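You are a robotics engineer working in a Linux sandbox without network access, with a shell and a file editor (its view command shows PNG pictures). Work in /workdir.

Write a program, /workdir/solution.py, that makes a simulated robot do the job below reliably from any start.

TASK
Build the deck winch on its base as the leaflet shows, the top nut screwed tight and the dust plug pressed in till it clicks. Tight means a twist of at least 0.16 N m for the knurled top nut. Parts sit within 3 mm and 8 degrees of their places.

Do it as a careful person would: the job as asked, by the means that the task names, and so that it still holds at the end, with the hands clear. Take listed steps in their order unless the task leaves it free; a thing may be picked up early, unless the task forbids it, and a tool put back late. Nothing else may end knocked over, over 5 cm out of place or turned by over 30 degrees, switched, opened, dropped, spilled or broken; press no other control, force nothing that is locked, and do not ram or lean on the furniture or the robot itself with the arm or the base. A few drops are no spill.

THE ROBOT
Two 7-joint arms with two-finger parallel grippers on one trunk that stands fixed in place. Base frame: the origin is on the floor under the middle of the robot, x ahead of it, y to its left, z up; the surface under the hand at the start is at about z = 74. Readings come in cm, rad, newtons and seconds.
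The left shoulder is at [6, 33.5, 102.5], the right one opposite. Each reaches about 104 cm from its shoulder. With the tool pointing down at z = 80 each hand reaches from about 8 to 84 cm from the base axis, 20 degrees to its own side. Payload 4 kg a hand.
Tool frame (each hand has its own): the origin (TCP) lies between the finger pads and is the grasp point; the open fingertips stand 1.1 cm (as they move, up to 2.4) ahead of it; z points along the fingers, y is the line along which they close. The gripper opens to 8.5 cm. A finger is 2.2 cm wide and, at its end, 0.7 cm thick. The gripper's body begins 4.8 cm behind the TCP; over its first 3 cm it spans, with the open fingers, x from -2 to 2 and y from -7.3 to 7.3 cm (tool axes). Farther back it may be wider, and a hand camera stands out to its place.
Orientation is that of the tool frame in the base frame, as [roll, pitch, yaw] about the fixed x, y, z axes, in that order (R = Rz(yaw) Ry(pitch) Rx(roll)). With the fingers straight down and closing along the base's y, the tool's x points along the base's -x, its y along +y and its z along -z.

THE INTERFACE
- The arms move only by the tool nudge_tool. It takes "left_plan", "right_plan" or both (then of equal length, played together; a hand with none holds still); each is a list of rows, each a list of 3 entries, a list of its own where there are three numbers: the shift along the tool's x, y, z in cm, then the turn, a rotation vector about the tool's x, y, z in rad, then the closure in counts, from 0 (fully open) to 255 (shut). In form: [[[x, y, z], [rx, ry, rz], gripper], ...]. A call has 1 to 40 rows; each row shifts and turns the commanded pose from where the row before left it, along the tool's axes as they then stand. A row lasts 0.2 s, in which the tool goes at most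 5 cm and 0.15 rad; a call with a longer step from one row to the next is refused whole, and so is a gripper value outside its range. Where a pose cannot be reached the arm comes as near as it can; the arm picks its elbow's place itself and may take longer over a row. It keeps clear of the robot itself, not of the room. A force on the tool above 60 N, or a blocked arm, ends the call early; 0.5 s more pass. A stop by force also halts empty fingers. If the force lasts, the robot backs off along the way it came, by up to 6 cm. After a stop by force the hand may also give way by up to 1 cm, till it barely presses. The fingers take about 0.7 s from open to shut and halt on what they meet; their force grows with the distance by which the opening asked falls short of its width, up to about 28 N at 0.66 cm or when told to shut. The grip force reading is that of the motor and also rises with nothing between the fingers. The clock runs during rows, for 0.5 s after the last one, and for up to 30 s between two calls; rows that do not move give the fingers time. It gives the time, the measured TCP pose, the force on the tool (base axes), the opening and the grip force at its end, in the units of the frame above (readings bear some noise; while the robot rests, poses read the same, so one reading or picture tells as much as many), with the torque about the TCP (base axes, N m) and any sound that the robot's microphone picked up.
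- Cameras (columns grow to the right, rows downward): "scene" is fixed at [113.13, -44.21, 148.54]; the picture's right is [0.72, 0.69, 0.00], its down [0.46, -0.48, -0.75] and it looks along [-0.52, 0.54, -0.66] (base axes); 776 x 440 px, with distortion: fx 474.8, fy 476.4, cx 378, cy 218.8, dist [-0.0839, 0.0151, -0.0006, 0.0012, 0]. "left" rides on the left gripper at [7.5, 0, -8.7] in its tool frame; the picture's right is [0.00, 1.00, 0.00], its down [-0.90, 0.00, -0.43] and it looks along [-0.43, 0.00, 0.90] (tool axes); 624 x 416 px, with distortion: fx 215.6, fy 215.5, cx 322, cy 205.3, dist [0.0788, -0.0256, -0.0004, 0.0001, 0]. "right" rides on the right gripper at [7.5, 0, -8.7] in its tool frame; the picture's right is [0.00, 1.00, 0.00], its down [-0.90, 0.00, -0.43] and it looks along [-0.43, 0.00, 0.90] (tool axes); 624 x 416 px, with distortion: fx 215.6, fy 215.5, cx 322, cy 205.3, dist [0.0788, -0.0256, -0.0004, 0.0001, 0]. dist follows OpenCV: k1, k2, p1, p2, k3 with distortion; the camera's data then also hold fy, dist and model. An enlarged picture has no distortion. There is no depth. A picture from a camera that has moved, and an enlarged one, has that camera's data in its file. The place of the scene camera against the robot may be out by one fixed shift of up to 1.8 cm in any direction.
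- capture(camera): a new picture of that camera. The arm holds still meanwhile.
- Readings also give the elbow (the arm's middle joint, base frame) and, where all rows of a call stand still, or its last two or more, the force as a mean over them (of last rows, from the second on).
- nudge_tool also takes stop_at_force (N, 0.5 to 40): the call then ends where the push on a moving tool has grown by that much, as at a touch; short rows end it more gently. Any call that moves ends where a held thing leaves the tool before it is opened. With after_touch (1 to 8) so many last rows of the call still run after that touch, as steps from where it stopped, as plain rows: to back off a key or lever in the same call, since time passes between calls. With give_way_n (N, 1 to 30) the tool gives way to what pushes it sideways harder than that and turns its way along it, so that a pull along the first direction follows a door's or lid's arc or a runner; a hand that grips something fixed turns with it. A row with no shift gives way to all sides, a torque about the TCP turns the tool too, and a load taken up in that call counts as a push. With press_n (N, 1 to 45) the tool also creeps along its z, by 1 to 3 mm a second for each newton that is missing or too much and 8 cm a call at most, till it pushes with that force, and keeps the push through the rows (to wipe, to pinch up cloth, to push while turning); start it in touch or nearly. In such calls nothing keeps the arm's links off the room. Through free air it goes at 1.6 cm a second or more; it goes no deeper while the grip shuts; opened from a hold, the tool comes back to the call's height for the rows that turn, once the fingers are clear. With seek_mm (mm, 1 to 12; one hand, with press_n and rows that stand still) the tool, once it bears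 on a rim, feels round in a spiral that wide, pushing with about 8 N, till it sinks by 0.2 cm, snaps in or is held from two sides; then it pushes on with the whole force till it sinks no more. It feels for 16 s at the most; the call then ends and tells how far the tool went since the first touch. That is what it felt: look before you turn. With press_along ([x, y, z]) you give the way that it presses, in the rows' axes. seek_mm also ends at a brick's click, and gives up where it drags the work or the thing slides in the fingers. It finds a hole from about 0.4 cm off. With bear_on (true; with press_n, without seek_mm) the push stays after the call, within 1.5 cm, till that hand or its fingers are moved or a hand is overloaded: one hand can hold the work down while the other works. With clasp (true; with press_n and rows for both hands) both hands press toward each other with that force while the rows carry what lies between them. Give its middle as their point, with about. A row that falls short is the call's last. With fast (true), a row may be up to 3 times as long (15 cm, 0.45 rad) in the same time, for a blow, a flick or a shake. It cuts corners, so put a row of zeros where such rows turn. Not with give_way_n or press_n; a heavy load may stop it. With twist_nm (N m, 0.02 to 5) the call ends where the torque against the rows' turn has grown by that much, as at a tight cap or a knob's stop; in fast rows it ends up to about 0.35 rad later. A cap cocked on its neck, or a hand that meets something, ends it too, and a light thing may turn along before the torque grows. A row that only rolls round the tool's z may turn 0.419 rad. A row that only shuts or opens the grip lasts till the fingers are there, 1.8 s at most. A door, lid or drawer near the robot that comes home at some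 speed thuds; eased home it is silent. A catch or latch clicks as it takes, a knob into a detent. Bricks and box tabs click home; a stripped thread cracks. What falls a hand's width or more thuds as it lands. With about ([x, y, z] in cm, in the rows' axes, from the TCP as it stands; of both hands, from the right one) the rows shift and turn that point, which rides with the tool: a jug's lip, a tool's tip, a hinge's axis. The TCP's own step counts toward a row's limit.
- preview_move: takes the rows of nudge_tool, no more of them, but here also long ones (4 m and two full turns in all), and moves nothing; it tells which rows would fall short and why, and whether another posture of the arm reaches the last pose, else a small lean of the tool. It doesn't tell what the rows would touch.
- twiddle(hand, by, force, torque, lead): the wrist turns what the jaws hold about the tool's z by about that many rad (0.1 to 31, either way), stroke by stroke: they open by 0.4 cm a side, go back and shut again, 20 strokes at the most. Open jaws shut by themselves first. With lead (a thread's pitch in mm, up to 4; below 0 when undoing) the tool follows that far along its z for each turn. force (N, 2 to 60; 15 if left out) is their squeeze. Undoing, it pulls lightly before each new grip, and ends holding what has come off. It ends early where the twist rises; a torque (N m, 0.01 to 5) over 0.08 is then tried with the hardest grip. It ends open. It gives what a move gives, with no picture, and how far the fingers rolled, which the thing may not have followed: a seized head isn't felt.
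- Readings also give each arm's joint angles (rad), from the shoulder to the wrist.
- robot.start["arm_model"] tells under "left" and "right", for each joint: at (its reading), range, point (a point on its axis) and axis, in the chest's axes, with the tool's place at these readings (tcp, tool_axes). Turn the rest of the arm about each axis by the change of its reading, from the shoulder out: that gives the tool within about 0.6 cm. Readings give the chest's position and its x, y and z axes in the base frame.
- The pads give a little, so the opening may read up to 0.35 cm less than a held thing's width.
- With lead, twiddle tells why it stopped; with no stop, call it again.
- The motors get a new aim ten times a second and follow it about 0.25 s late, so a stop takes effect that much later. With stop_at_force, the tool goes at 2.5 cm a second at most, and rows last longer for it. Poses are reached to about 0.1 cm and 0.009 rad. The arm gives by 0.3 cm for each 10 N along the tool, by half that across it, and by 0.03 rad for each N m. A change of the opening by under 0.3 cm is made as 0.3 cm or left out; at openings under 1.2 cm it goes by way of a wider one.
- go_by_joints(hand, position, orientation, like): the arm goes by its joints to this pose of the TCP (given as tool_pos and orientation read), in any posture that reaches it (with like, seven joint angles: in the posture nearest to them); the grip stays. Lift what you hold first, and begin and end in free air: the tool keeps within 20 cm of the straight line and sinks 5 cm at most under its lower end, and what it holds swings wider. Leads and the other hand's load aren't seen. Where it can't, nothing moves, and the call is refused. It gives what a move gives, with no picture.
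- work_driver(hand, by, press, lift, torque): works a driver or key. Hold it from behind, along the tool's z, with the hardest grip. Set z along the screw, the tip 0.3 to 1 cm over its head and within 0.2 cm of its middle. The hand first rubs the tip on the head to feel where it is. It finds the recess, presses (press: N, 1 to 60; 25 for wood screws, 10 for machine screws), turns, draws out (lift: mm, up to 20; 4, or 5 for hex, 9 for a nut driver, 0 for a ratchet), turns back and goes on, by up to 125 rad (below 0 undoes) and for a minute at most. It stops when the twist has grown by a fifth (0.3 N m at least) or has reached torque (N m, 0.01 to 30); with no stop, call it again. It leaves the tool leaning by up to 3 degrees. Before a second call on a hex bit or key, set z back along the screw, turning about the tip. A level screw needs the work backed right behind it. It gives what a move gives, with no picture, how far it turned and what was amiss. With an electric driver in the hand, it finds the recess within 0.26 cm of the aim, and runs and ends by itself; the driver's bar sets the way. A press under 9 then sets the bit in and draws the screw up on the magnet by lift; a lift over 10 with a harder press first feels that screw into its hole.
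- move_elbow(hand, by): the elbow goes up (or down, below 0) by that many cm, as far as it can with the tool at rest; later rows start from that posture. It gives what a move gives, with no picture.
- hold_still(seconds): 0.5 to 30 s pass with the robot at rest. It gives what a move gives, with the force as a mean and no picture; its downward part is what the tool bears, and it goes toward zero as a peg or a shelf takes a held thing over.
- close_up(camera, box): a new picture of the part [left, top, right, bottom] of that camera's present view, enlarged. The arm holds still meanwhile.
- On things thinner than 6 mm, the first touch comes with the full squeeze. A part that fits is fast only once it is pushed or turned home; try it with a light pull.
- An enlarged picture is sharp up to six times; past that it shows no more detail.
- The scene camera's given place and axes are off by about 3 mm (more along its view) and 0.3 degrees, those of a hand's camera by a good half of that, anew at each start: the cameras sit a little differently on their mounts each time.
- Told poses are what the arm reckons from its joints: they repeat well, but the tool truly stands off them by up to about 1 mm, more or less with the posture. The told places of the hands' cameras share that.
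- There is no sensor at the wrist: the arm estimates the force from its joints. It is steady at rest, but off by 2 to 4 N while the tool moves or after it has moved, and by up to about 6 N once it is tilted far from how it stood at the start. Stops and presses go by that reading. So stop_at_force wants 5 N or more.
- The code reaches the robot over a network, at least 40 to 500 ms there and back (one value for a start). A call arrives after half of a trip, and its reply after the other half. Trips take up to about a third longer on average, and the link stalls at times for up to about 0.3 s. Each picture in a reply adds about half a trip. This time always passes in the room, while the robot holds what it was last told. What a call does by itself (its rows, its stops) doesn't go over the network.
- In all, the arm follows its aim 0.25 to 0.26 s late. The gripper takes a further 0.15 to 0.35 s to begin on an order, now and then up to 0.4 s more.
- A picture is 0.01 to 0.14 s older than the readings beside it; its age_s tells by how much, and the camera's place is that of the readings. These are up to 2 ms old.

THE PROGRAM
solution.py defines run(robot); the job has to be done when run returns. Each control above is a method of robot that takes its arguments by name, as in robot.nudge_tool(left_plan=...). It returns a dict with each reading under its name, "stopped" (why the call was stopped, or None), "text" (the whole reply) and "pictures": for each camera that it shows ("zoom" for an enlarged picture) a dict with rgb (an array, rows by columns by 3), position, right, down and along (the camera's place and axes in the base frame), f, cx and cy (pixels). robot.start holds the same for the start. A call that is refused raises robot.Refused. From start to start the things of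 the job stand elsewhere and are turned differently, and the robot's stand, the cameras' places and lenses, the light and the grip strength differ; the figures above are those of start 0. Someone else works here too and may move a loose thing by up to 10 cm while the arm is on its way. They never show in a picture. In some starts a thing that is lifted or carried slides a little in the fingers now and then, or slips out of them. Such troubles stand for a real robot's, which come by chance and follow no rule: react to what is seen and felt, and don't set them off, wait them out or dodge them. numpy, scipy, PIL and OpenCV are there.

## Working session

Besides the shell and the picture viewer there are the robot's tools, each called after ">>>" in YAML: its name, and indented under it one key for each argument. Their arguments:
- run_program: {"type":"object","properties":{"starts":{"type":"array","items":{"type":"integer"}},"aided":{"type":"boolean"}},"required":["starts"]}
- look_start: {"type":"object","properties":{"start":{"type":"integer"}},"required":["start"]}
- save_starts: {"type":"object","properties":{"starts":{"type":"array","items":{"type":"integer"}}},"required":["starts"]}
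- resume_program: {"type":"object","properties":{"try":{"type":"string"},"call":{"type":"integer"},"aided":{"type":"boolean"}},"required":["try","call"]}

Start 0 reads:
clock: 0.0
left_tool_pos: [43.03, 16.21, 111.9]
left_orientation: [-3.141, 0.0, 3.142]
left_contact_force: [0.0, 0.0, 0.0]
left_torque: [0.0, 0.0, 0.0]
left_grip_width: 8.53
left_finger_force: 0.0
left_joint angles: [0.091, 0.251, -0.45, 1.36, 0.108, 1.553, 2.613]
left_elbow: [16.2, 32.69, 143.31]
right_tool_pos: [42.35, -17.93, 110.84]
right_orientation: [3.141, 0.002, -3.141]
right_contact_force: [0.0, 0.0, 0.0]
right_torque: [0.0, 0.0, 0.0]
right_grip_width: 8.53
right_finger_force: 0.1
right_joint angles: [-0.225, 0.281, -0.836, 1.424, 0.208, 1.525, 2.541]
right_elbow: [16.8, -36.22, 143.0]
chest position: [0.01, -0.0, 102.48]
chest axes: [[1.0, 0.0, 0.0], [0.0, 1.0, 0.0], [0.0, 0.0, 1.0]]
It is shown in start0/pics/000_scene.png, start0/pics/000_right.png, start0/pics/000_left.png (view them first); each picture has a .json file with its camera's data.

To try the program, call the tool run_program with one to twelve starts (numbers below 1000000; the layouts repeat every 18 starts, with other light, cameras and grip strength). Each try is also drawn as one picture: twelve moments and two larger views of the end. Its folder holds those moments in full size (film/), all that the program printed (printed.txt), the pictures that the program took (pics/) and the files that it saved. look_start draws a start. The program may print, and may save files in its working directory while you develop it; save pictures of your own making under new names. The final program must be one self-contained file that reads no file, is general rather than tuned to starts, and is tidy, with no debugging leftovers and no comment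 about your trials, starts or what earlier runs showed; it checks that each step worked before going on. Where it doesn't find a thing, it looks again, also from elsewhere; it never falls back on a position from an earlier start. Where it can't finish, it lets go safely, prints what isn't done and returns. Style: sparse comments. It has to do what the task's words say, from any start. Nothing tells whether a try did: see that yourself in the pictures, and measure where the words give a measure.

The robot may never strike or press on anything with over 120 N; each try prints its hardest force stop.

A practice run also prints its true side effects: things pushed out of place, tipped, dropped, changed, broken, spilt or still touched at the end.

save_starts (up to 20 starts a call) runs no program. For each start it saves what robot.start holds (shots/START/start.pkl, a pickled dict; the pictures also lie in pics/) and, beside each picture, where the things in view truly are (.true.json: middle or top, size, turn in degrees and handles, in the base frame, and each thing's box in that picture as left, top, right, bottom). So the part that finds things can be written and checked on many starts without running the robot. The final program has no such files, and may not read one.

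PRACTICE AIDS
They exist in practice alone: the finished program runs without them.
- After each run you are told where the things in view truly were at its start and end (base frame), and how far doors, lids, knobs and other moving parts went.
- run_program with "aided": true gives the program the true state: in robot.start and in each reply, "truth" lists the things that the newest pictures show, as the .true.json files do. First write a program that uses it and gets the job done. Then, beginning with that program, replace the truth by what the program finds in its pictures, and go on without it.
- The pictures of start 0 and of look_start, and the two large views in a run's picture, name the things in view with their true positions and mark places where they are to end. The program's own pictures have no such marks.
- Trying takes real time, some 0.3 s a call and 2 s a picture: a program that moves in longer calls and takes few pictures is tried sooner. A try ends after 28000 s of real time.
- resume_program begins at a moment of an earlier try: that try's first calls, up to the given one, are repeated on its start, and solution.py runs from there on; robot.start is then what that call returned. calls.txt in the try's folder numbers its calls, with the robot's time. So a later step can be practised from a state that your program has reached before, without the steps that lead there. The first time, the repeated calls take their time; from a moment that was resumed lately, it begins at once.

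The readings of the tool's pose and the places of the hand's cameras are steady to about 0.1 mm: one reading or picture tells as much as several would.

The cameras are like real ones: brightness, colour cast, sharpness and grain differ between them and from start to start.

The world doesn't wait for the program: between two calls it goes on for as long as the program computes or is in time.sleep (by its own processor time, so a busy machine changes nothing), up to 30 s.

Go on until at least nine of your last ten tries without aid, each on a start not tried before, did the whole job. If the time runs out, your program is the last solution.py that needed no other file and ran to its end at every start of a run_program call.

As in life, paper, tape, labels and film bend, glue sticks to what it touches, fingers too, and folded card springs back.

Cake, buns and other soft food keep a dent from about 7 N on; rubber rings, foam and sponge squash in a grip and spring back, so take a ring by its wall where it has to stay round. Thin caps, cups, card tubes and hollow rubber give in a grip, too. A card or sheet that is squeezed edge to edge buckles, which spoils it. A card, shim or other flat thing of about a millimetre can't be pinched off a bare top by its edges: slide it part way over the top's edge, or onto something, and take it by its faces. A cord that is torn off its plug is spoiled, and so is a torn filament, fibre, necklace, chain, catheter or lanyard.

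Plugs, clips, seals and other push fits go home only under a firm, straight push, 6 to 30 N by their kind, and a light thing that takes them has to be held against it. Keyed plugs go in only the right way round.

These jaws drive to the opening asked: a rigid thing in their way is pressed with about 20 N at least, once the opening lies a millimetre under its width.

```bash
cd /workdir; ls -laR . | head -50; for f in start0/pics/*.json; do echo $f; cat $f; echo; done; nproc; free -g; python3 -c "import cv2, scipy, numpy; print(cv2.__version__, scipy.__version__, numpy.__version__)"
```

```text
.:
total 16
drwxr-xr-x  4 agent agent 4096 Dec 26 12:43 .
drwxr-xr-x 22 root  root  4096 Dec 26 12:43 ..
drwxr-xr-x  2 agent agent 4096 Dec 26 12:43 pics
drwxr-xr-x  3 agent agent 4096 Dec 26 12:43 start0

./pics:
total 8
drwxr-xr-x 2 agent agent 4096 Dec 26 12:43 .
drwxr-xr-x 4 agent agent 4096 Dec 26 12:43 ..

./start0:
total 12
drwxr-xr-x 3 agent agent 4096 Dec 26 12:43 .
drwxr-xr-x 4 agent agent 4096 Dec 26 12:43 ..
drwxr-xr-x 2 agent agent 4096 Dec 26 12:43 pics

./start0/pics:
total 1328
drwxr-xr-x 2 agent agent   4096 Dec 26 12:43 .
drwxr-xr-x 3 agent agent   4096 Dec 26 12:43 ..
-rw-r--r-- 1 agent agent    271 Jan  1  1970 000_left.json
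-rw-r--r-- 1 agent agent 404166 Jan  1  1970 000_left.png
-rw-r--r-- 1 agent agent    272 Jan  1  1970 000_right.json
-rw-r--r-- 1 agent agent 411287 Jan  1  1970 000_right.png
-rw-r--r-- 1 agent agent    274 Jan  1  1970 000_scene.json
-rw-r--r-- 1 agent agent 517109 Jan  1  1970 000_scene.png
start0/pics/000_left.json
{"position": [35.53, 16.25, 120.6], "right": [-0.001, 1.0, -0.0012], "down": [0.9029, 0.0015, 0.4298], "along": [0.4298, -0.0007, -0.9029], "f": 215.6, "cx": 322.0, "cy": 205.3, "fy": 215.5, "dist": [0.0788, -0.0256, -0.0004, 0.0001, 0], "model": "radial", "age_s": 0.12}
start0/pics/000_right.json
{"position": [34.79, -17.94, 119.59], "right": [-0.0018, 1.0, -0.0004], "down": [0.9024, 0.0018, 0.431], "along": [0.431, 0.0004, -0.9024], "f": 215.6, "cx": 322.0, "cy": 205.3, "fy": 215.5, "dist": [0.0788, -0.0256, -0.0004, 0.0001, 0], "model": "radial", "age_s": 0.097}
start0/pics/000_scene.json
{"position": [113.13, -44.21, 148.54], "right": [0.7202, 0.6937, 0.0], "down": [0.4592, -0.4767, -0.7496], "along": [-0.52, 0.5399, -0.6619], "f": 474.8, "cx": 378.0, "cy": 218.8, "fy": 476.4, "dist": [-0.0839, 0.0151, -0.0006, 0.0012, 0], "model": "radial", "age_s": 0.119}
2
               total        used        free      shared  buff/cache   available
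Mem:               3           0           3           0           0           3
Swap:              0           0           0
4.12.0 1.16.1 2.3.5
```

View /workdir/start0/pics/000_scene.png

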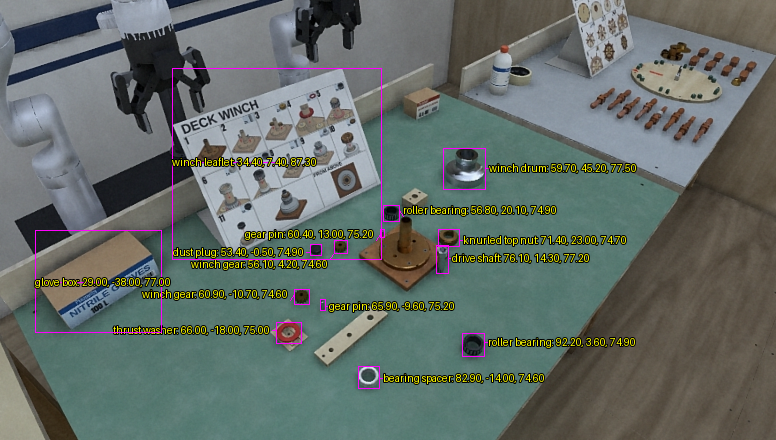

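View /workdir/start0/pics/000_right.png

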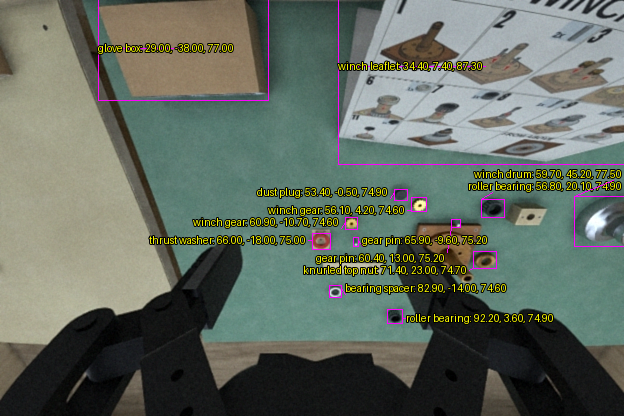

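View /workdir/start0/pics/000_left.png

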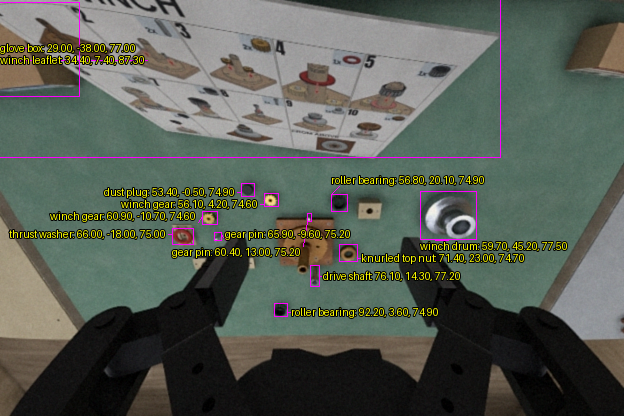

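>>> save_starts:
  starts: [0,1,2,3,4,5,6,7,8,9,10,11,12,13,14,15,16,17]

```text
shots/0: start.pkl, pics/000_scene.true.json, pics/000_right.true.json, pics/000_left.true.json
shots/1: start.pkl, pics/000_scene.true.json, pics/000_right.true.json, pics/000_left.true.json
shots/2: start.pkl, pics/000_scene.true.json, pics/000_right.true.json, pics/000_left.true.json
shots/3: start.pkl, pics/000_scene.true.json, pics/000_right.true.json, pics/000_left.true.json
shots/4: start.pkl, pics/000_scene.true.json, pics/000_right.true.json, pics/000_left.true.json
shots/5: start.pkl, pics/000_scene.true.json, pics/000_right.true.json, pics/000_left.true.json
shots/6: start.pkl, pics/000_scene.true.json, pics/000_right.true.json, pics/000_left.true.json
shots/7: start.pkl, pics/000_scene.true.json, pics/000_right.true.json, pics/000_left.true.json
shots/8: start.pkl, pics/000_scene.true.json, pics/000_right.true.json, pics/000_left.true.json
shots/9: start.pkl, pics/000_scene.true.json, pics/000_right.true.json, pics/000_left.true.json
shots/10: start.pkl, pics/000_scene.true.json, pics/000_right.true.json, pics/000_left.true.json
shots/11: start.pkl, pics/000_scene.true.json, pics/000_right.true.json, pics/000_left.true.json
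shots/12: start.pkl, pics/000_scene.true.json, pics/000_right.true.json, pics/000_left.true.json
shots/13: start.pkl, pics/000_scene.true.json, pics/000_right.true.json, pics/000_left.true.json
shots/14: start.pkl, pics/000_scene.true.json, pics/000_right.true.json, pics/000_left.true.json
shots/15: start.pkl, pics/000_scene.true.json, pics/000_right.true.json, pics/000_left.true.json
shots/16: start.pkl, pics/000_scene.true.json, pics/000_right.true.json, pics/000_left.true.json
shots/17: start.pkl, pics/000_scene.true.json, pics/000_right.true.json, pics/000_left.true.json
```

```bash
cd /workdir; cat > solution.py <<'EOF'
def run(robot):
    print(robot.start.keys())
    print(robot.start["text"])
    print(robot.start["arm_model"])
    print(robot.start.get("truth"))
    r = robot.close_up(camera="scene", box=[165, 60, 390, 265])
    print(r["text"])
    print({k: v for k, v in r["pictures"]["zoom"].items() if k != "rgb"}, r["pictures"]["zoom"]["rgb"].shape)
    for b in ([170, 100, 280, 190], [260, 70, 370, 160], [190, 160, 300, 250], [280, 130, 390, 220], [350, 180, 480, 300], [260, 270, 400, 400], [420, 130, 510, 200], [290,225,360,270]):
        r = robot.close_up(camera="scene", box=b)
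EOF
```

```text
(no output)
```

>>> run_program:
  starts: [0]
  aided: true

```text
start 0: the program ran to its end; ended at 1 s after 9 calls; force stops 0; side effects: none; picture: runs/002_start0/film.png
truly, at the start (base frame, cm): gear pin middle [60.4, 13.0, 75.2], turned 134.0 degrees; winch gear middle [56.1, 4.2, 74.6], turned 3.0 degrees; roller bearing middle [92.2, 3.6, 74.9], turned 159.0 degrees; gear pin middle [65.9, -9.6, 75.2], turned -78.0 degrees; winch gear middle [60.9, -10.7, 74.6], turned 66.0 degrees; roller bearing middle [56.8, 20.1, 74.9], turned -126.0 degrees; thrust washer middle [66.0, -18.0, 75.0], turned 90.0 degrees; bearing spacer middle [82.9, -14.0, 74.6], turned 80.0 degrees; winch drum middle [59.7, 45.2, 77.5], turned -123.0 degrees; drive shaft middle [76.1, 14.3, 77.2], turned 97.0 degrees; knurled top nut middle [71.4, 23.0, 74.7], turned 117.0 degrees; dust plug middle [53.4, -0.5, 74.9], turned -100.0 degrees; winch leaflet middle [34.4, 7.4, 87.3], turned 83.0 degrees; glove box middle [29.0, -38.0, 77.0], turned 93.0 degrees
truly, at the end (base frame, cm): gear pin middle [60.4, 13.0, 75.2], turned 134.0 degrees; winch gear middle [56.1, 4.2, 74.6], turned 3.0 degrees; roller bearing middle [92.2, 3.6, 74.9], turned 159.0 degrees; gear pin middle [65.9, -9.6, 75.2], turned -78.0 degrees; winch gear middle [60.9, -10.7, 74.6], turned 66.0 degrees; roller bearing middle [56.8, 20.1, 74.9], turned -126.0 degrees; thrust washer middle [66.0, -18.0, 75.0], turned 90.0 degrees; bearing spacer middle [82.9, -14.0, 74.6], turned 80.0 degrees; winch drum middle [59.7, 45.2, 77.5], turned -123.0 degrees; drive shaft middle [76.1, 14.3, 77.2], turned 97.0 degrees; knurled top nut middle [71.4, 23.0, 74.7],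 turned 117.0 degrees; dust plug middle [53.4, -0.5, 74.9], turned -100.0 degrees; winch leaflet middle [34.4, 7.4, 87.3], turned 83.0 degrees; glove box middle [29.0, -38.0, 77.0], turned 93.0 degrees
239, 0.9746, 0.0], [-0.2702, 0.0621, -0.9608], [-0.5452, 0.8126, 0.2058], [-0.8245, -0.5642, 0.0438], [-0.5648, 0.8252, -0.0001], [-0.0014, -0.0008, 1.0]], 'slides': [False, False, False, False, False, False, False], 'tcp': [42.35, -17.93, 8.36], 'tool_axes': [[-1.0, -0.0002, -0.0014], [-0.0002, 1.0, 0.0008], [0.0014, 0.0008, -1.0]]}}
[{'name': 'gear pin', 'centre': [60.4, 13.0, 75.2], 'size': [0.8, 0.8, 2.5], 'yaw': 134.0, 'tilt': 0, 'foot_top_z': [74.0, 76.5]}, {'name': 'winch gear', 'centre': [56.1, 4.2, 74.6], 'size': [2.8, 2.8, 1.2], 'yaw': 3.0, 'tilt': 0, 'foot_top_z': [74.0, 75.2]}, {'name': 'roller bearing', 'centre': [92.2, 3.6, 74.9], 'size': [3.6, 3.6, 1.8], 'yaw': 159.0, 'tilt': 0, 'foot_top_z': [74.0, 75.8]}, {'name': 'gear pin', 'centre': [65.9, -9.6, 75.2], 'size': [0.8, 0.8, 2.5], 'yaw': -78.0, 'tilt': 0, 'foot_top_z': [74.0, 76.5]}, {'name': 'winch gear', 'centre': [60.9, -10.7, 74.6], 'size': [2.8, 2.8, 1.2], 'yaw': 66.0, 'tilt': 0, 'foot_top_z': [74.0, 75.2]}, {'name': 'roller bearing', 'centre': [56.8, 20.1, 74.9], 'size': [3.6, 3.6, 1.8], 'yaw': -126.0, 'tilt': 0, 'foot_top_z': [74.0, 75.8]}, {'name': 'thrust washer', 'centre': [66.0, -18.0, 75.0], 'size': [4.4, 4.4, 0.4], 'yaw': 90.0, 'tilt': 0, 'foot_top_z': [74.8, 75.2]}, {'name': 'bearing spacer', 'centre': [82.9, -14.0, 74.6], 'size': [3.5, 3.5, 1.2], 'yaw': 80.0, 'tilt': 0, 'foot_top_z': [74.0, 75.2]}, {'name': 'winch drum', 'centre': [59.7, 45.2, 77.5], 'size': [10.6, 10.6, 7.0], 'yaw': -123.0, 'tilt': 0, 'foot_top_z': [74.0, 80.9]}, {'name': 'drive shaft', 'centre': [76.1, 14.3, 77.2], 'size':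 [2.2, 2.2, 6.4], 'yaw': 97.0, 'tilt': 0, 'foot_top_z': [74.0, 80.4]}, {'name': 'knurled top nut', 'centre': [71.4, 23.0, 74.7], 'size': [4.5, 4.5, 1.4], 'yaw': 117.0, 'tilt': 0, 'foot_top_z': [74.0, 75.4]}, {'name': 'dust plug', 'centre': [53.4, -0.5, 74.9], 'size': [2.5, 2.5, 1.8], 'yaw': -100.0, 'tilt': 0, 'foot_top_z': [74.0, 75.8]}, {'name': 'winch leaflet', 'centre': [34.4, 7.4, 87.3], 'size': [42.0, 19.3, 26.5], 'yaw': 83.0, 'tilt': 0, 'foot_top_z': [74.0, 100.5]}, {'name': 'glove box', 'centre': [29.0, -38.0, 77.0], 'size': [20.0, 11.0, 6.0], 'yaw': 93.0, 'tilt': 0, 'foot_top_z': [74.0, 80.0]}]
2.11 times; it has an f, cx and cy of its own
{'position': array([113.13, -44.21, 148.54]), 'right': array([0.7202, 0.6937, 0.    ]), 'down': array([ 0.4592, -0.4767, -0.7496]), 'along': array([-0.52  ,  0.5399, -0.6619]), 'f': 1002.5, 'cx': 606.4, 'cy': 343.2, 'age_s': 0.123} (443, 776, 3)
```

```bash
cd /workdir; ls -R runs | head -50; head -c 5000 runs/002_start0/printed.txt; cat runs/002_start0/calls.txt; ls shots/0 shots/0/pics; cat shots/0/pics/000_scene.true.json
```

```text
runs:
002_start0

runs/002_start0:
calls.txt
film
film.png
pics
printed.txt
solution.py

runs/002_start0/film:
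00_0s.png
01_0s.png
02_0s.png
03_0s.png
04_0s.png
05_0s.png
06_1s.png
07_1s.png
08_1s.png
09_1s.png
10_1s.png
11_1s.png

runs/002_start0/pics:
000_left.json
000_left.png
000_right.json
000_right.png
000_scene.json
000_scene.png
001_zoom.json
001_zoom.png
002_zoom.json
002_zoom.png
003_zoom.json
003_zoom.png
004_zoom.json
004_zoom.png
005_zoom.json
005_zoom.png
006_zoom.json
006_zoom.png
007_zoom.json
007_zoom.png
008_zoom.json
008_zoom.png
009_zoom.json
009_zoom.png
dict_keys(['stopped', 'text', 'clock', 'left_tool_pos', 'left_orientation', 'left_contact_force', 'left_torque', 'left_grip_width', 'left_finger_force', 'left_joint angles', 'left_elbow', 'right_tool_pos', 'right_orientation', 'right_contact_force', 'right_torque', 'right_grip_width', 'right_finger_force', 'right_joint angles', 'right_elbow', 'chest position', 'chest axes', 'truth', 'pictures', 'arm_model'])
clock: 0.0
left_tool_pos: [43.03, 16.21, 111.9]
left_orientation: [-3.141, 0.0, 3.142]
left_contact_force: [0.0, 0.0, 0.0]
left_torque: [0.0, 0.0, 0.0]
left_grip_width: 8.53
left_finger_force: 0.0
left_joint angles: [0.091, 0.251, -0.45, 1.36, 0.108, 1.553, 2.613]
left_elbow: [16.2, 32.69, 143.31]
right_tool_pos: [42.35, -17.93, 110.84]
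right_orientation: [3.141, 0.002, -3.141]
right_contact_force: [0.0, 0.0, 0.0]
right_torque: [0.0, 0.0, 0.0]
right_grip_width: 8.53
right_finger_force: 0.1
right_joint angles: [-0.225, 0.281, -0.836, 1.424, 0.208, 1.525, 2.541]
right_elbow: [16.8, -36.22, 143.0]
chest position: [0.01, -0.0, 102.48]
chest axes: [[1.0, 0.0, 0.0], [0.0, 1.0, 0.0], [0.0, 0.0, 1.0]]
{'left': {'at': [0.09023, 0.25203, -0.45047, 1.35944, 0.10891, 1.55404, 2.61189], 'range': [[-3.05433, 3.05433], [-2.19911, 2.19911], [-3.05433, 3.05433], [0.03491, 2.53073], [-3.05433, 3.05433], [-2.04204, 2.04204], [-3.05433, 3.05433]], 'point': [[6.0, 33.0, -12.84], [6.05, 33.54, 0.0], [11.33, 33.7, 20.37], [16.24, 32.68, 40.82], [33.9, 21.59, 40.54], [43.03, 16.22, 40.37], [43.02, 16.21, 23.62]], 'axis': [[0.0, 0.0, -1.0], [0.0901, 0.9959, 0.0], [0.2484, -0.0225, 0.9684], [0.501, 0.8586, -0.1086], [0.8627, -0.5055, -0.0165], [0.5056, 0.8628, 0.0], [0.0002, -0.0001, -1.0]], 'slides': [False, False, False, False, False, False, False], 'tcp': [43.03, 16.2, 9.42], 'tool_axes': [[-1.0, 0.0004, -0.0002], [0.0004, 1.0, -0.0001], [0.0002, -0.0001, -1.0]]}, 'right': {'at': [-0.22585, 0.28082, -0.83671, 1.42471, 0.20769, 1.52542, 2.54155], 'range': [[-3.05433, 3.05433], [-2.19911, 2.19911], [-3.05433, 3.05433], [0.03491, 2.53073], [-3.05433, 3.05433], [-2.04204, 2.04204], [-3.05433, 3.05433]], 'point': [[6.0, -33.0, -12.84], [5.88, -33.52, 0.0], [11.42, -35.45, 20.21], [16.76, -36.24, 40.56], [33.59, -23.96, 39.78], [42.32, -17.97, 39.31], [42.33, -17.94, 22.57]], 'axis': [[0.0, 0.0, 1.0], [0.2239, 0.9746, 0.0], [-0.2702, 0.0621, -0.9608], [-0.5452, 0.8126, 0.2058], [-0.8245, -0.5642, 0.0438], [-0.5648, 0.8252, -0.0001], [-0.0014, -0.0008, 1.0]], 'slides': [False, False, False, False, False, False, False], 'tcp': [42.35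, -17.93, 8.36], 'tool_axes': [[-1.0, -0.0002, -0.0014], [-0.0002, 1.0, 0.0008], [0.0014, 0.0008, -1.0]]}}
[{'name': 'gear pin', 'centre': [60.4, 13.0, 75.2], 'size': [0.8, 0.8, 2.5], 'yaw': 134.0, 'tilt': 0, 'foot_top_z': [74.0, 76.5]}, {'name': 'winch gear', 'centre': [56.1, 4.2, 74.6], 'size': [2.8, 2.8, 1.2], 'yaw': 3.0, 'tilt': 0, 'foot_top_z': [74.0, 75.2]}, {'name': 'roller bearing', 'centre': [92.2, 3.6, 74.9], 'size': [3.6, 3.6, 1.8], 'yaw': 159.0, 'tilt': 0, 'foot_top_z': [74.0, 75.8]}, {'name': 'gear pin', 'centre': [65.9, -9.6, 75.2], 'size': [0.8, 0.8, 2.5], 'yaw': -78.0, 'tilt': 0, 'foot_top_z': [74.0, 76.5]}, {'name': 'winch gear', 'centre': [60.9, -10.7, 74.6], 'size': [2.8, 2.8, 1.2], 'yaw': 66.0, 'tilt': 0, 'foot_top_z': [74.0, 75.2]}, {'name': 'roller bearing', 'centre': [56.8, 20.1, 74.9], 'size': [3.6, 3.6, 1.8], 'yaw': -126.0, 'tilt': 0, 'foot_top_z': [74.0, 75.8]}, {'name': 'thrust washer', 'centre': [66.0, -18.0, 75.0], 'size': [4.4, 4.4, 0.4], 'yaw': 90.0, 'tilt': 0, 'foot_top_z': [74.8, 75.2]}, {'name': 'bearing spacer', 'centre': [82.9, -14.0, 74.6], 'size': [3.5, 3.5, 1.2], 'yaw': 80.0, 'tilt': 0, 'foot_top_z': [74.0, 75.2]}, {'name': 'winch drum', 'centre': [59.7, 45.2, 77.5], 'size': [10.6, 10.6, 7.0], 'yaw': -123.0, 'tilt': 0, 'foot_top_z': [74.0, 80.9]}, {'name': 'drive shaft', 'centre': [76.1, 14.3, 77.2], 'size': [2.2, 2.2, 6.4], 'yaw': 97.0, 'tilt': 0, 'foot_top_z': [74.0, 80.4]}, {'name': 'knurled top nut', 'centre': [71.4, 23.0, 74.7], 'size': [4.5, 4.5, 1.4], 'yaw': 117.0, 'tilt': 0, 'foot_top_z': [74.0, 75.4]}, {'name': 'dust plug', 'centre': [53.4, -0.5, 74.9], 'size': [2.5, 2.5, 1.8], 'yaw': -100.0, 'tilt': 0, 'foot_top_z': [74.0, 75.8]}, {'name': 'winch leaflet', 'centre': [34.4, 7.4, 87.3], 'size': [42.0, 19.3, 26.5], 'yaw': 83.0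, 'tilt': 0, 'foot_top_z': [74.0, 100.5]}, {'name': 'glove box', 'centre': [29.0, -38.0, 77.0], 'size': [20.0, 11.0, 6.0], 'yaw': 93.0, 'tilt': 0, 'foot_top_z': [74.0, 80.0]}]
2.11 times; it has an f, cx and cy of its own
{'position': array([113.13, -44.21, 148.54]), 'right': array([0.7202, 0.6937, 0.    ]), 'down': array([ 0.4592, -0.4767, -0.7496]), 'along': array([-0.52  ,  0.5399, -0.6619]), 'f': 1002.5, 'cx': 606.4, 'cy': 343.2, 'age_s': 0.123} (443, 776, 3)
1 0.1 s close_up
2 0.2 s close_up
3 0.3 s close_up
4 0.5 s close_up
5 0.6 s close_up
6 0.7 s close_up
7 0.8 s close_up
8 1.0 s close_up
9 1.1 s close_up
shots/0:
pics
start.pkl

shots/0/pics:
000_left.json
000_left.png
000_left.true.json
000_right.json
000_right.png
000_right.true.json
000_scene.json
000_scene.png
000_scene.true.json
{"time_s": 0.0, "things": [{"name": "gear pin", "centre": [60.4, 13.0, 75.2], "size": [0.8, 0.8, 2.5], "yaw": 134.0, "tilt": 0, "foot_top_z": [74.0, 76.5], "box": [380, 229, 384, 237]}, {"name": "winch gear", "centre": [56.1, 4.2, 74.6], "size": [2.8, 2.8, 1.2], "yaw": 3.0, "tilt": 0, "foot_top_z": [74.0, 75.2], "box": [334, 240, 347, 253]}, {"name": "roller bearing", "centre": [92.2, 3.6, 74.9], "size": [3.6, 3.6, 1.8], "yaw": 159.0, "tilt": 0, "foot_top_z": [74.0, 75.8], "box": [462, 333, 484, 356]}, {"name": "gear pin", "centre": [65.9, -9.6, 75.2], "size": [0.8, 0.8, 2.5], "yaw": -78.0, "tilt": 0, "foot_top_z": [74.0, 76.5], "box": [320, 299, 325, 310]}, {"name": "winch gear", "centre": [60.9, -10.7, 74.6], "size": [2.8, 2.8, 1.2], "yaw": 66.0, "tilt": 0, "foot_top_z": [74.0, 75.2], "box": [294, 289, 309, 304]}, {"name": "roller bearing", "centre": [56.8, 20.1, 74.9], "size": [3.6, 3.6, 1.8], "yaw": -126.0, "tilt": 0, "foot_top_z": [74.0, 75.8], "box": [383, 205, 399, 221]}, {"name":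 "thrust washer", "centre": [66.0, -18.0, 75.0], "size": [4.4, 4.4, 0.4], "yaw": 90.0, "tilt": 0, "foot_top_z": [74.8, 75.2], "box": [276, 322, 301, 343]}, {"name": "bearing spacer", "centre": [82.9, -14.0, 74.6], "size": [3.5, 3.5, 1.2], "yaw": 80.0, "tilt": 0, "foot_top_z": [74.0, 75.2], "box": [358, 366, 379, 388]}, {"name": "winch drum", "centre": [59.7, 45.2, 77.5], "size": [10.6, 10.6, 7.0], "yaw": -123.0, "tilt": 0, "foot_top_z": [74.0, 80.9], "box": [443, 148, 485, 189]}, {"name": "drive shaft", "centre": [76.1, 14.3, 77.2], "size": [2.2, 2.2, 6.4], "yaw": 97.0, "tilt": 0, "foot_top_z": [74.0, 80.4], "box": [436, 245, 448, 273]}, {"name": "knurled top nut", "centre": [71.4, 23.0, 74.7], "size": [4.5, 4.5, 1.4], "yaw": 117.0, "tilt": 0, "foot_top_z": [74.0, 75.4], "box": [438, 229, 459, 246]}, {"name": "dust plug", "centre": [53.4, -0.5, 74.9], "size": [2.5, 2.5, 1.8], "yaw": -100.0, "tilt": 0, "foot_top_z": [74.0, 75.8], "box": [310, 244, 321, 255]}, {"name": "winch leaflet", "centre": [34.4, 7.4, 87.3], "size": [42.0, 19.3, 26.5], "yaw": 83.0, "tilt": 0, "foot_top_z": [74.0, 100.5], "box": [172, 68, 381, 259]}, {"name": "glove box", "centre": [29.0, -38.0, 77.0], "size": [20.0, 11.0, 6.0], "yaw": 93.0, "tilt": 0, "foot_top_z": [74.0, 80.0], "box": [35, 230, 161, 332]}]}
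```

View /workdir/runs/002_start0/pics/001_zoom.png

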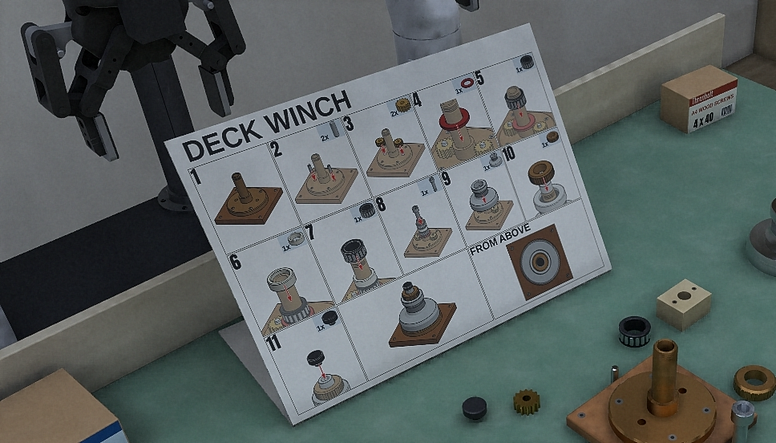

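View /workdir/runs/002_start0/pics/002_zoom.png

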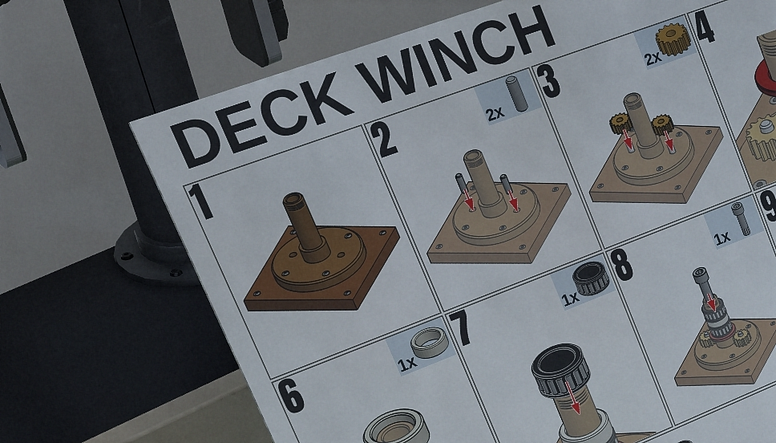

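View /workdir/runs/002_start0/pics/003_zoom.png

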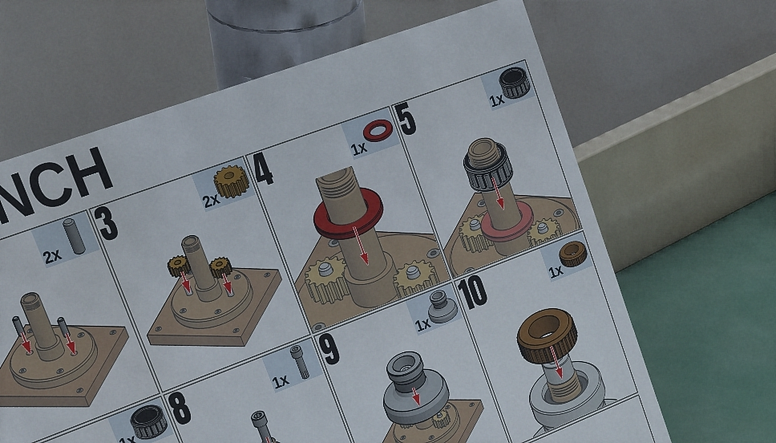

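View /workdir/runs/002_start0/pics/004_zoom.png

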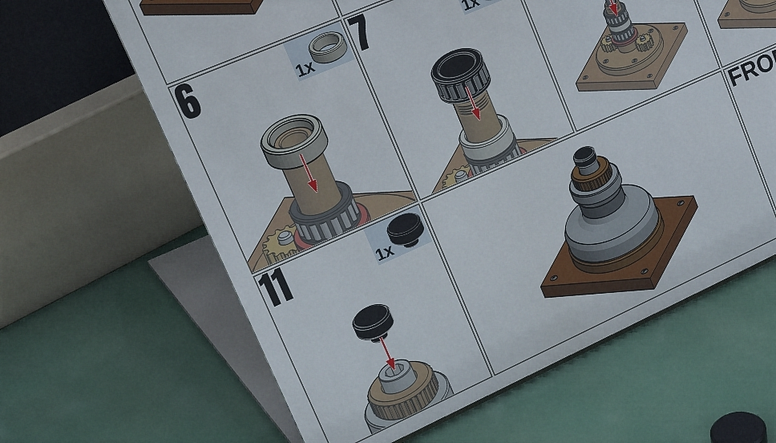

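View /workdir/runs/002_start0/pics/005_zoom.png

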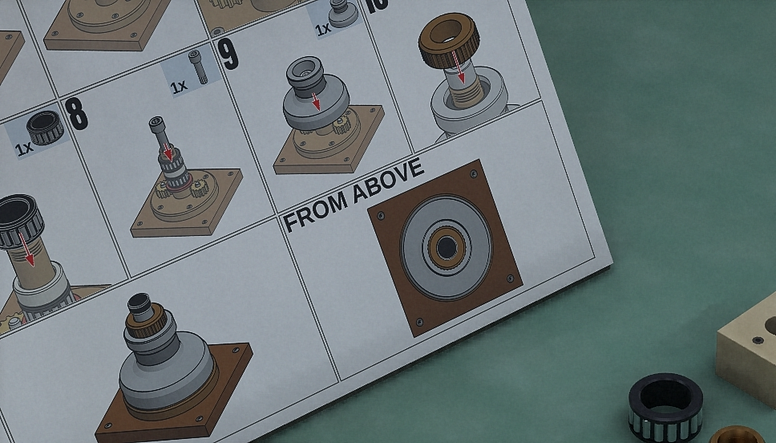

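View /workdir/runs/002_start0/pics/006_zoom.png

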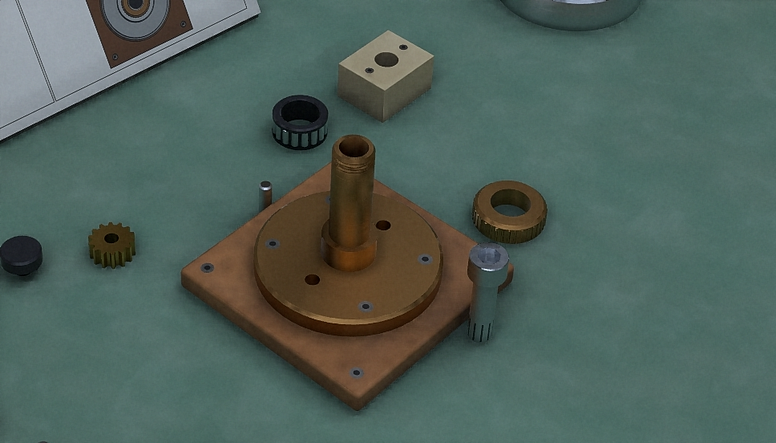

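View /workdir/runs/002_start0/pics/007_zoom.png

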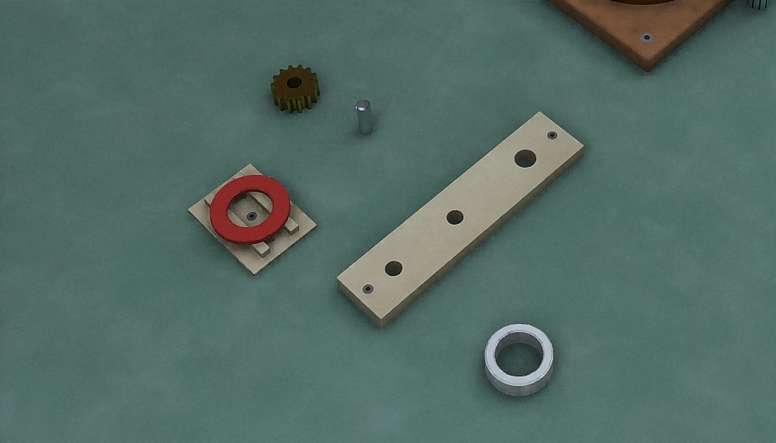

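```bash
cd /workdir; mkdir -p tmp; cat > tmp/mont.py <<'EOF'
import cv2, numpy as np, sys
def mont(files, cols, out, scale=1.0, labels=None):
    ims=[cv2.imread(f) if isinstance(f,str) else f for f in files]
    ims=[cv2.resize(i,None,fx=scale,fy=scale,interpolation=cv2.INTER_AREA if scale<1 else cv2.INTER_CUBIC) for i in ims]
    h=max(i.shape[0] for i in ims); w=max(i.shape[1] for i in ims)
    rows=(len(ims)+cols-1)//cols
    M=np.zeros((rows*h,cols*w,3),np.uint8)
    for k,i in enumerate(ims):
        r,c=divmod(k,cols); M[r*h:r*h+i.shape[0],c*w:c*w+i.shape[1]]=i
        if labels: cv2.putText(M,str(labels[k]),(c*w+4,r*h+16),cv2.FONT_HERSHEY_SIMPLEX,0.5,(0,255,255),1)
    cv2.imwrite(out,M)
if __name__=="__main__":
    mont(sys.argv[4:],int(sys.argv[2]),sys.argv[1],float(sys.argv[3]),[f.split('/')[-1] for f in sys.argv[4:]])
EOF
python3 - <<'EOF'
import sys,pickle; sys.path.insert(0,'/workdir/tmp')
from mont import mont
import cv2
for k in range(3):
    ims=[cv2.cvtColor(pickle.load(open(f'/workdir/shots/{s}/start.pkl','rb'))['pictures']['scene']['rgb'],cv2.COLOR_RGB2BGR) for s in range(6*k,6*k+6)]
    mont(ims,2,f'/workdir/tmp/m{k}.png',1.0,list(range(6*k,6*k+6)))
import json
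for s in range(18):
    d=pickle.load(open(f'/workdir/shots/{s}/start.pkl','rb'))
    t={}
    for c in ('scene','left','right'):
        for th in json.load(open(f'/workdir/shots/{s}/pics/000_{c}.true.json'))['things']:
            t[(th['name'],tuple(th['centre']))]=th
    print(s, d['left_tool_pos'], d['right_tool_pos'], d['chest position'], d['pictures']['scene']['position'], d['pictures']['scene']['f'], d['pictures']['left']['f'])
    print('   ', '; '.join(f"{n.split()[-1]} {c[0]:.0f},{c[1]:.0f},{th['foot_top_z'][0]}" + (f" T{th['tilt']}" if th['tilt'] else '') for (n,c),th in t.items()))
EOF
```

```text
0 [43.03, 16.21, 111.9] [42.35, -17.93, 110.84] [0.01, -0.0, 102.48] [113.13 -44.21 148.54] 474.8 215.6
    pin 60,13,74.0; gear 56,4,74.0; bearing 92,4,74.0; pin 66,-10,74.0; gear 61,-11,74.0; bearing 57,20,74.0; washer 66,-18,74.8; spacer 83,-14,74.0; drum 60,45,74.0; shaft 76,14,74.0; nut 71,23,74.0; plug 53,-0,74.0; leaflet 34,7,74.0; box 29,-38,74.0
1 [43.28, 15.55, 108.65] [49.87, -21.63, 103.26] [0.0, 0.0, 102.49] [ 48.27 -77.49 146.69] 483.7 215.6
    pin 67,7,74.0; gear 66,-15,74.0; bearing 72,29,74.0; pin 49,-5,74.0; gear 72,6,74.0; bearing 68,-6,74.0; washer 59,23,74.8; spacer 45,-16,74.0; drum 58,-34,74.0; shaft 58,-20,74.0; nut 62,10,74.0; plug 44,-6,74.0; leaflet 90,-19,74.0
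2 [42.48, 17.51, 111.67] [50.13, -20.97, 105.34] [-0.01, -0.02, 102.49] [107.71  55.58 163.68] 472.3 215.6
    pin 66,4,74.0; gear 51,18,74.0; bearing 52,-6,74.0; pin 70,2,74.0; gear 61,-5,74.0; bearing 54,7,74.0; washer 66,-18,74.8; spacer 66,-12,74.0; drum 60,46,74.0; shaft 76,10,74.0; nut 66,22,74.0; plug 82,-6,74.0; leaflet 38,19,74.0; box 29,-38,74.0
3 [43.25, 15.56, 109.39] [47.47, -26.44, 105.14] [0.01, 0.0, 102.49] [ 16.64  68.05 185.61] 563.5 215.6
    pin 52,-15,74.0; gear 69,8,74.0; bearing 66,30,74.0; pin 49,7,74.0; gear 76,16,74.0; bearing 43,7,74.0; washer 64,18,74.8; spacer 71,-1,74.0; drum 65,-42,74.0; shaft 70,-8,74.0; nut 52,-9,74.0; plug 74,26,74.0
4 [44.99, 9.53, 103.38] [49.67, -22.11, 105.23] [-0.0, -0.01, 102.47] [  5.62  82.96 157.56] 563.5 215.6
    pin 54,-6,74.0; gear 79,10,74.0; bearing 62,27,74.0; pin 74,-9,74.0; gear 72,18,74.0; bearing 45,26,74.0; washer 63,18,74.8; spacer 58,0,74.0; drum 60,-36,74.0; shaft 56,-21,74.0; nut 50,-11,74.0; plug 78,24,74.0
5 [48.4, 24.69, 107.27] [43.68, -14.37, 110.64] [0.01, -0.0, 102.49] [108.72  55.62 160.76] 434.3 215.6
    pin 52,17,74.0; gear 73,26,74.0; bearing 67,-4,74.0; pin 56,18,74.0; gear 59,-20,74.0; bearing 87,-4,74.0; washer 66,-13,74.8; spacer 58,10,74.0; drum 63,47,74.0; shaft 56,1,74.0; nut 80,8,74.0; plug 50,-12,74.0; leaflet 37,20,74.0; box 29,-33,74.0
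6 [47.22, 26.93, 105.57] [49.01, -23.59, 105.52] [0.01, 0.01, 102.48] [ -5.49  29.93 152.39] 563.5 215.6
    pin 75,6,74.0; gear 64,31,74.0; bearing 43,11,74.0; pin 72,14,74.0; gear 46,-2,74.0; bearing 47,19,74.0; washer 64,18,74.8; spacer 66,12,74.0; drum 62,-47,74.0; shaft 48,-13,74.0; nut 54,-30,74.0; plug 71,-9,74.0
7 [52.15, 15.29, 102.96] [49.87, -21.68, 106.13] [0.01, 0.01, 102.48] [ 27.08 -75.46 144.89] 536.7 215.6
    pin 51,-12,74.0; gear 62,-0,74.0; bearing 44,21,74.0; pin 68,-3,74.0; gear 76,-4,74.0; bearing 79,19,74.0; washer 64,18,74.8; spacer 46,-2,74.0; drum 56,-35,74.0; shaft 65,-20,74.0; nut 79,-20,74.0; plug 49,13,74.0
8 [42.96, 16.43, 106.32] [49.58, -22.26, 104.06] [-0.0, 0.0, 102.47] [ 46.29 -70.66 153.05] 536.3 215.6
    pin 68,5,74.0; gear 81,10,74.0; bearing 46,16,74.0; pin 54,-12,74.0; gear 58,-3,74.0; bearing 49,2,74.0; washer 64,18,74.8; spacer 74,6,74.0; drum 57,-26,74.0; shaft 70,-15,74.0; nut 47,-7,74.0; plug 64,8,74.0; leaflet 87,-23,74.0
9 [43.71, 14.31, 108.78] [49.89, -21.54, 104.75] [0.01, 0.01, 102.48] [ 36.23  61.99 147.04] 475.4 215.6
    pin 63,6,74.0; gear 63,36,74.0; bearing 45,26,74.0; pin 66,-13,74.0; gear 42,9,74.0; bearing 73,1,74.0; washer 64,28,74.8; spacer 77,-10,74.0; drum 63,-27,74.0; shaft 64,-18,74.0; nut 50,-6,74.0; plug 66,19,74.0
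10 [43.71, 14.26, 106.27] [39.18, -24.12, 110.46] [0.0, -0.0, 102.48] [ 97.58 -53.71 157.05] 433.2 215.6
    pin 58,-29,74.0; gear 87,-30,74.0; bearing 80,-8,74.0; pin 60,6,74.0; gear 74,-36,74.0; bearing 57,-14,74.0; washer 66,-28,74.8; spacer 46,-31,74.0; drum 63,36,74.0; shaft 54,7,74.0; nut 48,25,74.0; plug 65,-22,74.0; leaflet 35,-2,74.0; box 29,-48,74.0
11 [41.44, 19.91, 108.3] [42.15, -18.54, 106.62] [-0.02, -0.0, 102.48] [ 12.69 -73.32 144.27] 563.5 215.6
    pin 33,2,74.0; gear 72,17,74.0; bearing 63,10,74.0; pin 48,12,74.0; gear 57,-17,74.0; bearing 74,-23,74.0; washer 59,23,74.8; spacer 72,-4,74.0; drum 64,-38,74.0; shaft 63,-22,74.0; nut 56,-26,74.0; plug 54,2,74.0
12 [43.88, 13.61, 105.92] [41.05, -20.84, 113.31] [-0.0, 0.01, 102.46] [  18.29 -106.07  168.93] 563.5 215.6
    pin 33,11,74.0; gear 64,2,74.0; bearing 71,-5,74.0; pin 46,-8,74.0; gear 60,8,74.0; bearing 68,-14,74.0; washer 59,23,74.8; spacer 39,-12,74.0; drum 55,-37,74.0; shaft 70,-23,74.0; nut 69,-43,74.0; plug 53,16,73.8 T8
13 [42.49, 17.58, 108.97] [42.19, -18.27, 109.0] [0.01, 0.0, 102.48] [ 39.57  62.12 165.09] 482.8 215.6
    pin 41,8,74.0; gear 68,11,74.0; bearing 79,3,74.0; pin 48,11,74.0; gear 78,37,74.0; bearing 53,7,74.0; washer 64,28,74.8; spacer 40,21,74.0; drum 48,-9,74.0; shaft 79,-27,74.0; nut 63,-14,74.0; plug 38,7,74.0
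14 [41.09, 20.65, 108.01] [41.41, -19.9, 112.06] [0.0, 0.01, 102.46] [110.87 -56.48 191.27] 563.5 215.6
    pin 70,-28,74.0; gear 65,-9,74.0; bearing 91,-6,74.0; pin 64,20,74.0; gear 82,9,74.0; bearing 52,0,74.0; washer 66,-18,74.8; spacer 59,-20,74.0; drum 60,40,74.0; shaft 66,27,74.0; nut 55,8,74.0; plug 62,1,74.0; leaflet 38,16,74.0; box 29,-38,74.0
15 [41.63, 19.63, 112.82] [39.56, -23.4, 112.34] [-0.0, 0.01, 102.48] [ 43.18 -79.73 152.12] 469.5 215.6
    pin 61,20,74.0; gear 67,5,74.0; bearing 67,25,74.0; pin 46,-10,74.0; gear 72,-16,74.0; bearing 53,-7,74.0; washer 59,13,74.8; spacer 68,-24,74.0; drum 60,-43,74.0; shaft 48,-18,74.0; nut 41,-19,74.0; plug 42,-5,74.0
16 [41.82, 19.22, 109.33] [42.03, -18.72, 112.04] [0.0, -0.01, 102.49] [110.32 -51.21 142.53] 430.1 215.6
    pin 69,22,74.0; gear 77,8,74.0; bearing 57,-22,74.0; pin 52,-26,74.0; gear 80,1,74.0; bearing 81,-28,74.0; washer 66,-23,74.8; spacer 58,-10,74.0; drum 59,41,74.0; shaft 59,6,74.0; nut 47,26,74.0; plug 52,12,74.0; leaflet 36,-5,74.0; box 29,-43,74.0
17 [40.07, 22.6, 113.02] [43.8, -13.79, 107.75] [0.0, 0.01, 102.48] [ 35.49  59.04 154.52] 491.8 215.6
    pin 46,18,74.0; gear 75,21,74.0; bearing 59,14,74.0; pin 41,11,74.0; gear 43,-5,74.0; bearing 72,1,74.0; washer 59,23,74.8; spacer 62,31,74.0; drum 64,-32,74.0; shaft 61,-21,74.0; nut 72,-8,74.0; plug 65,9,74.0
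```

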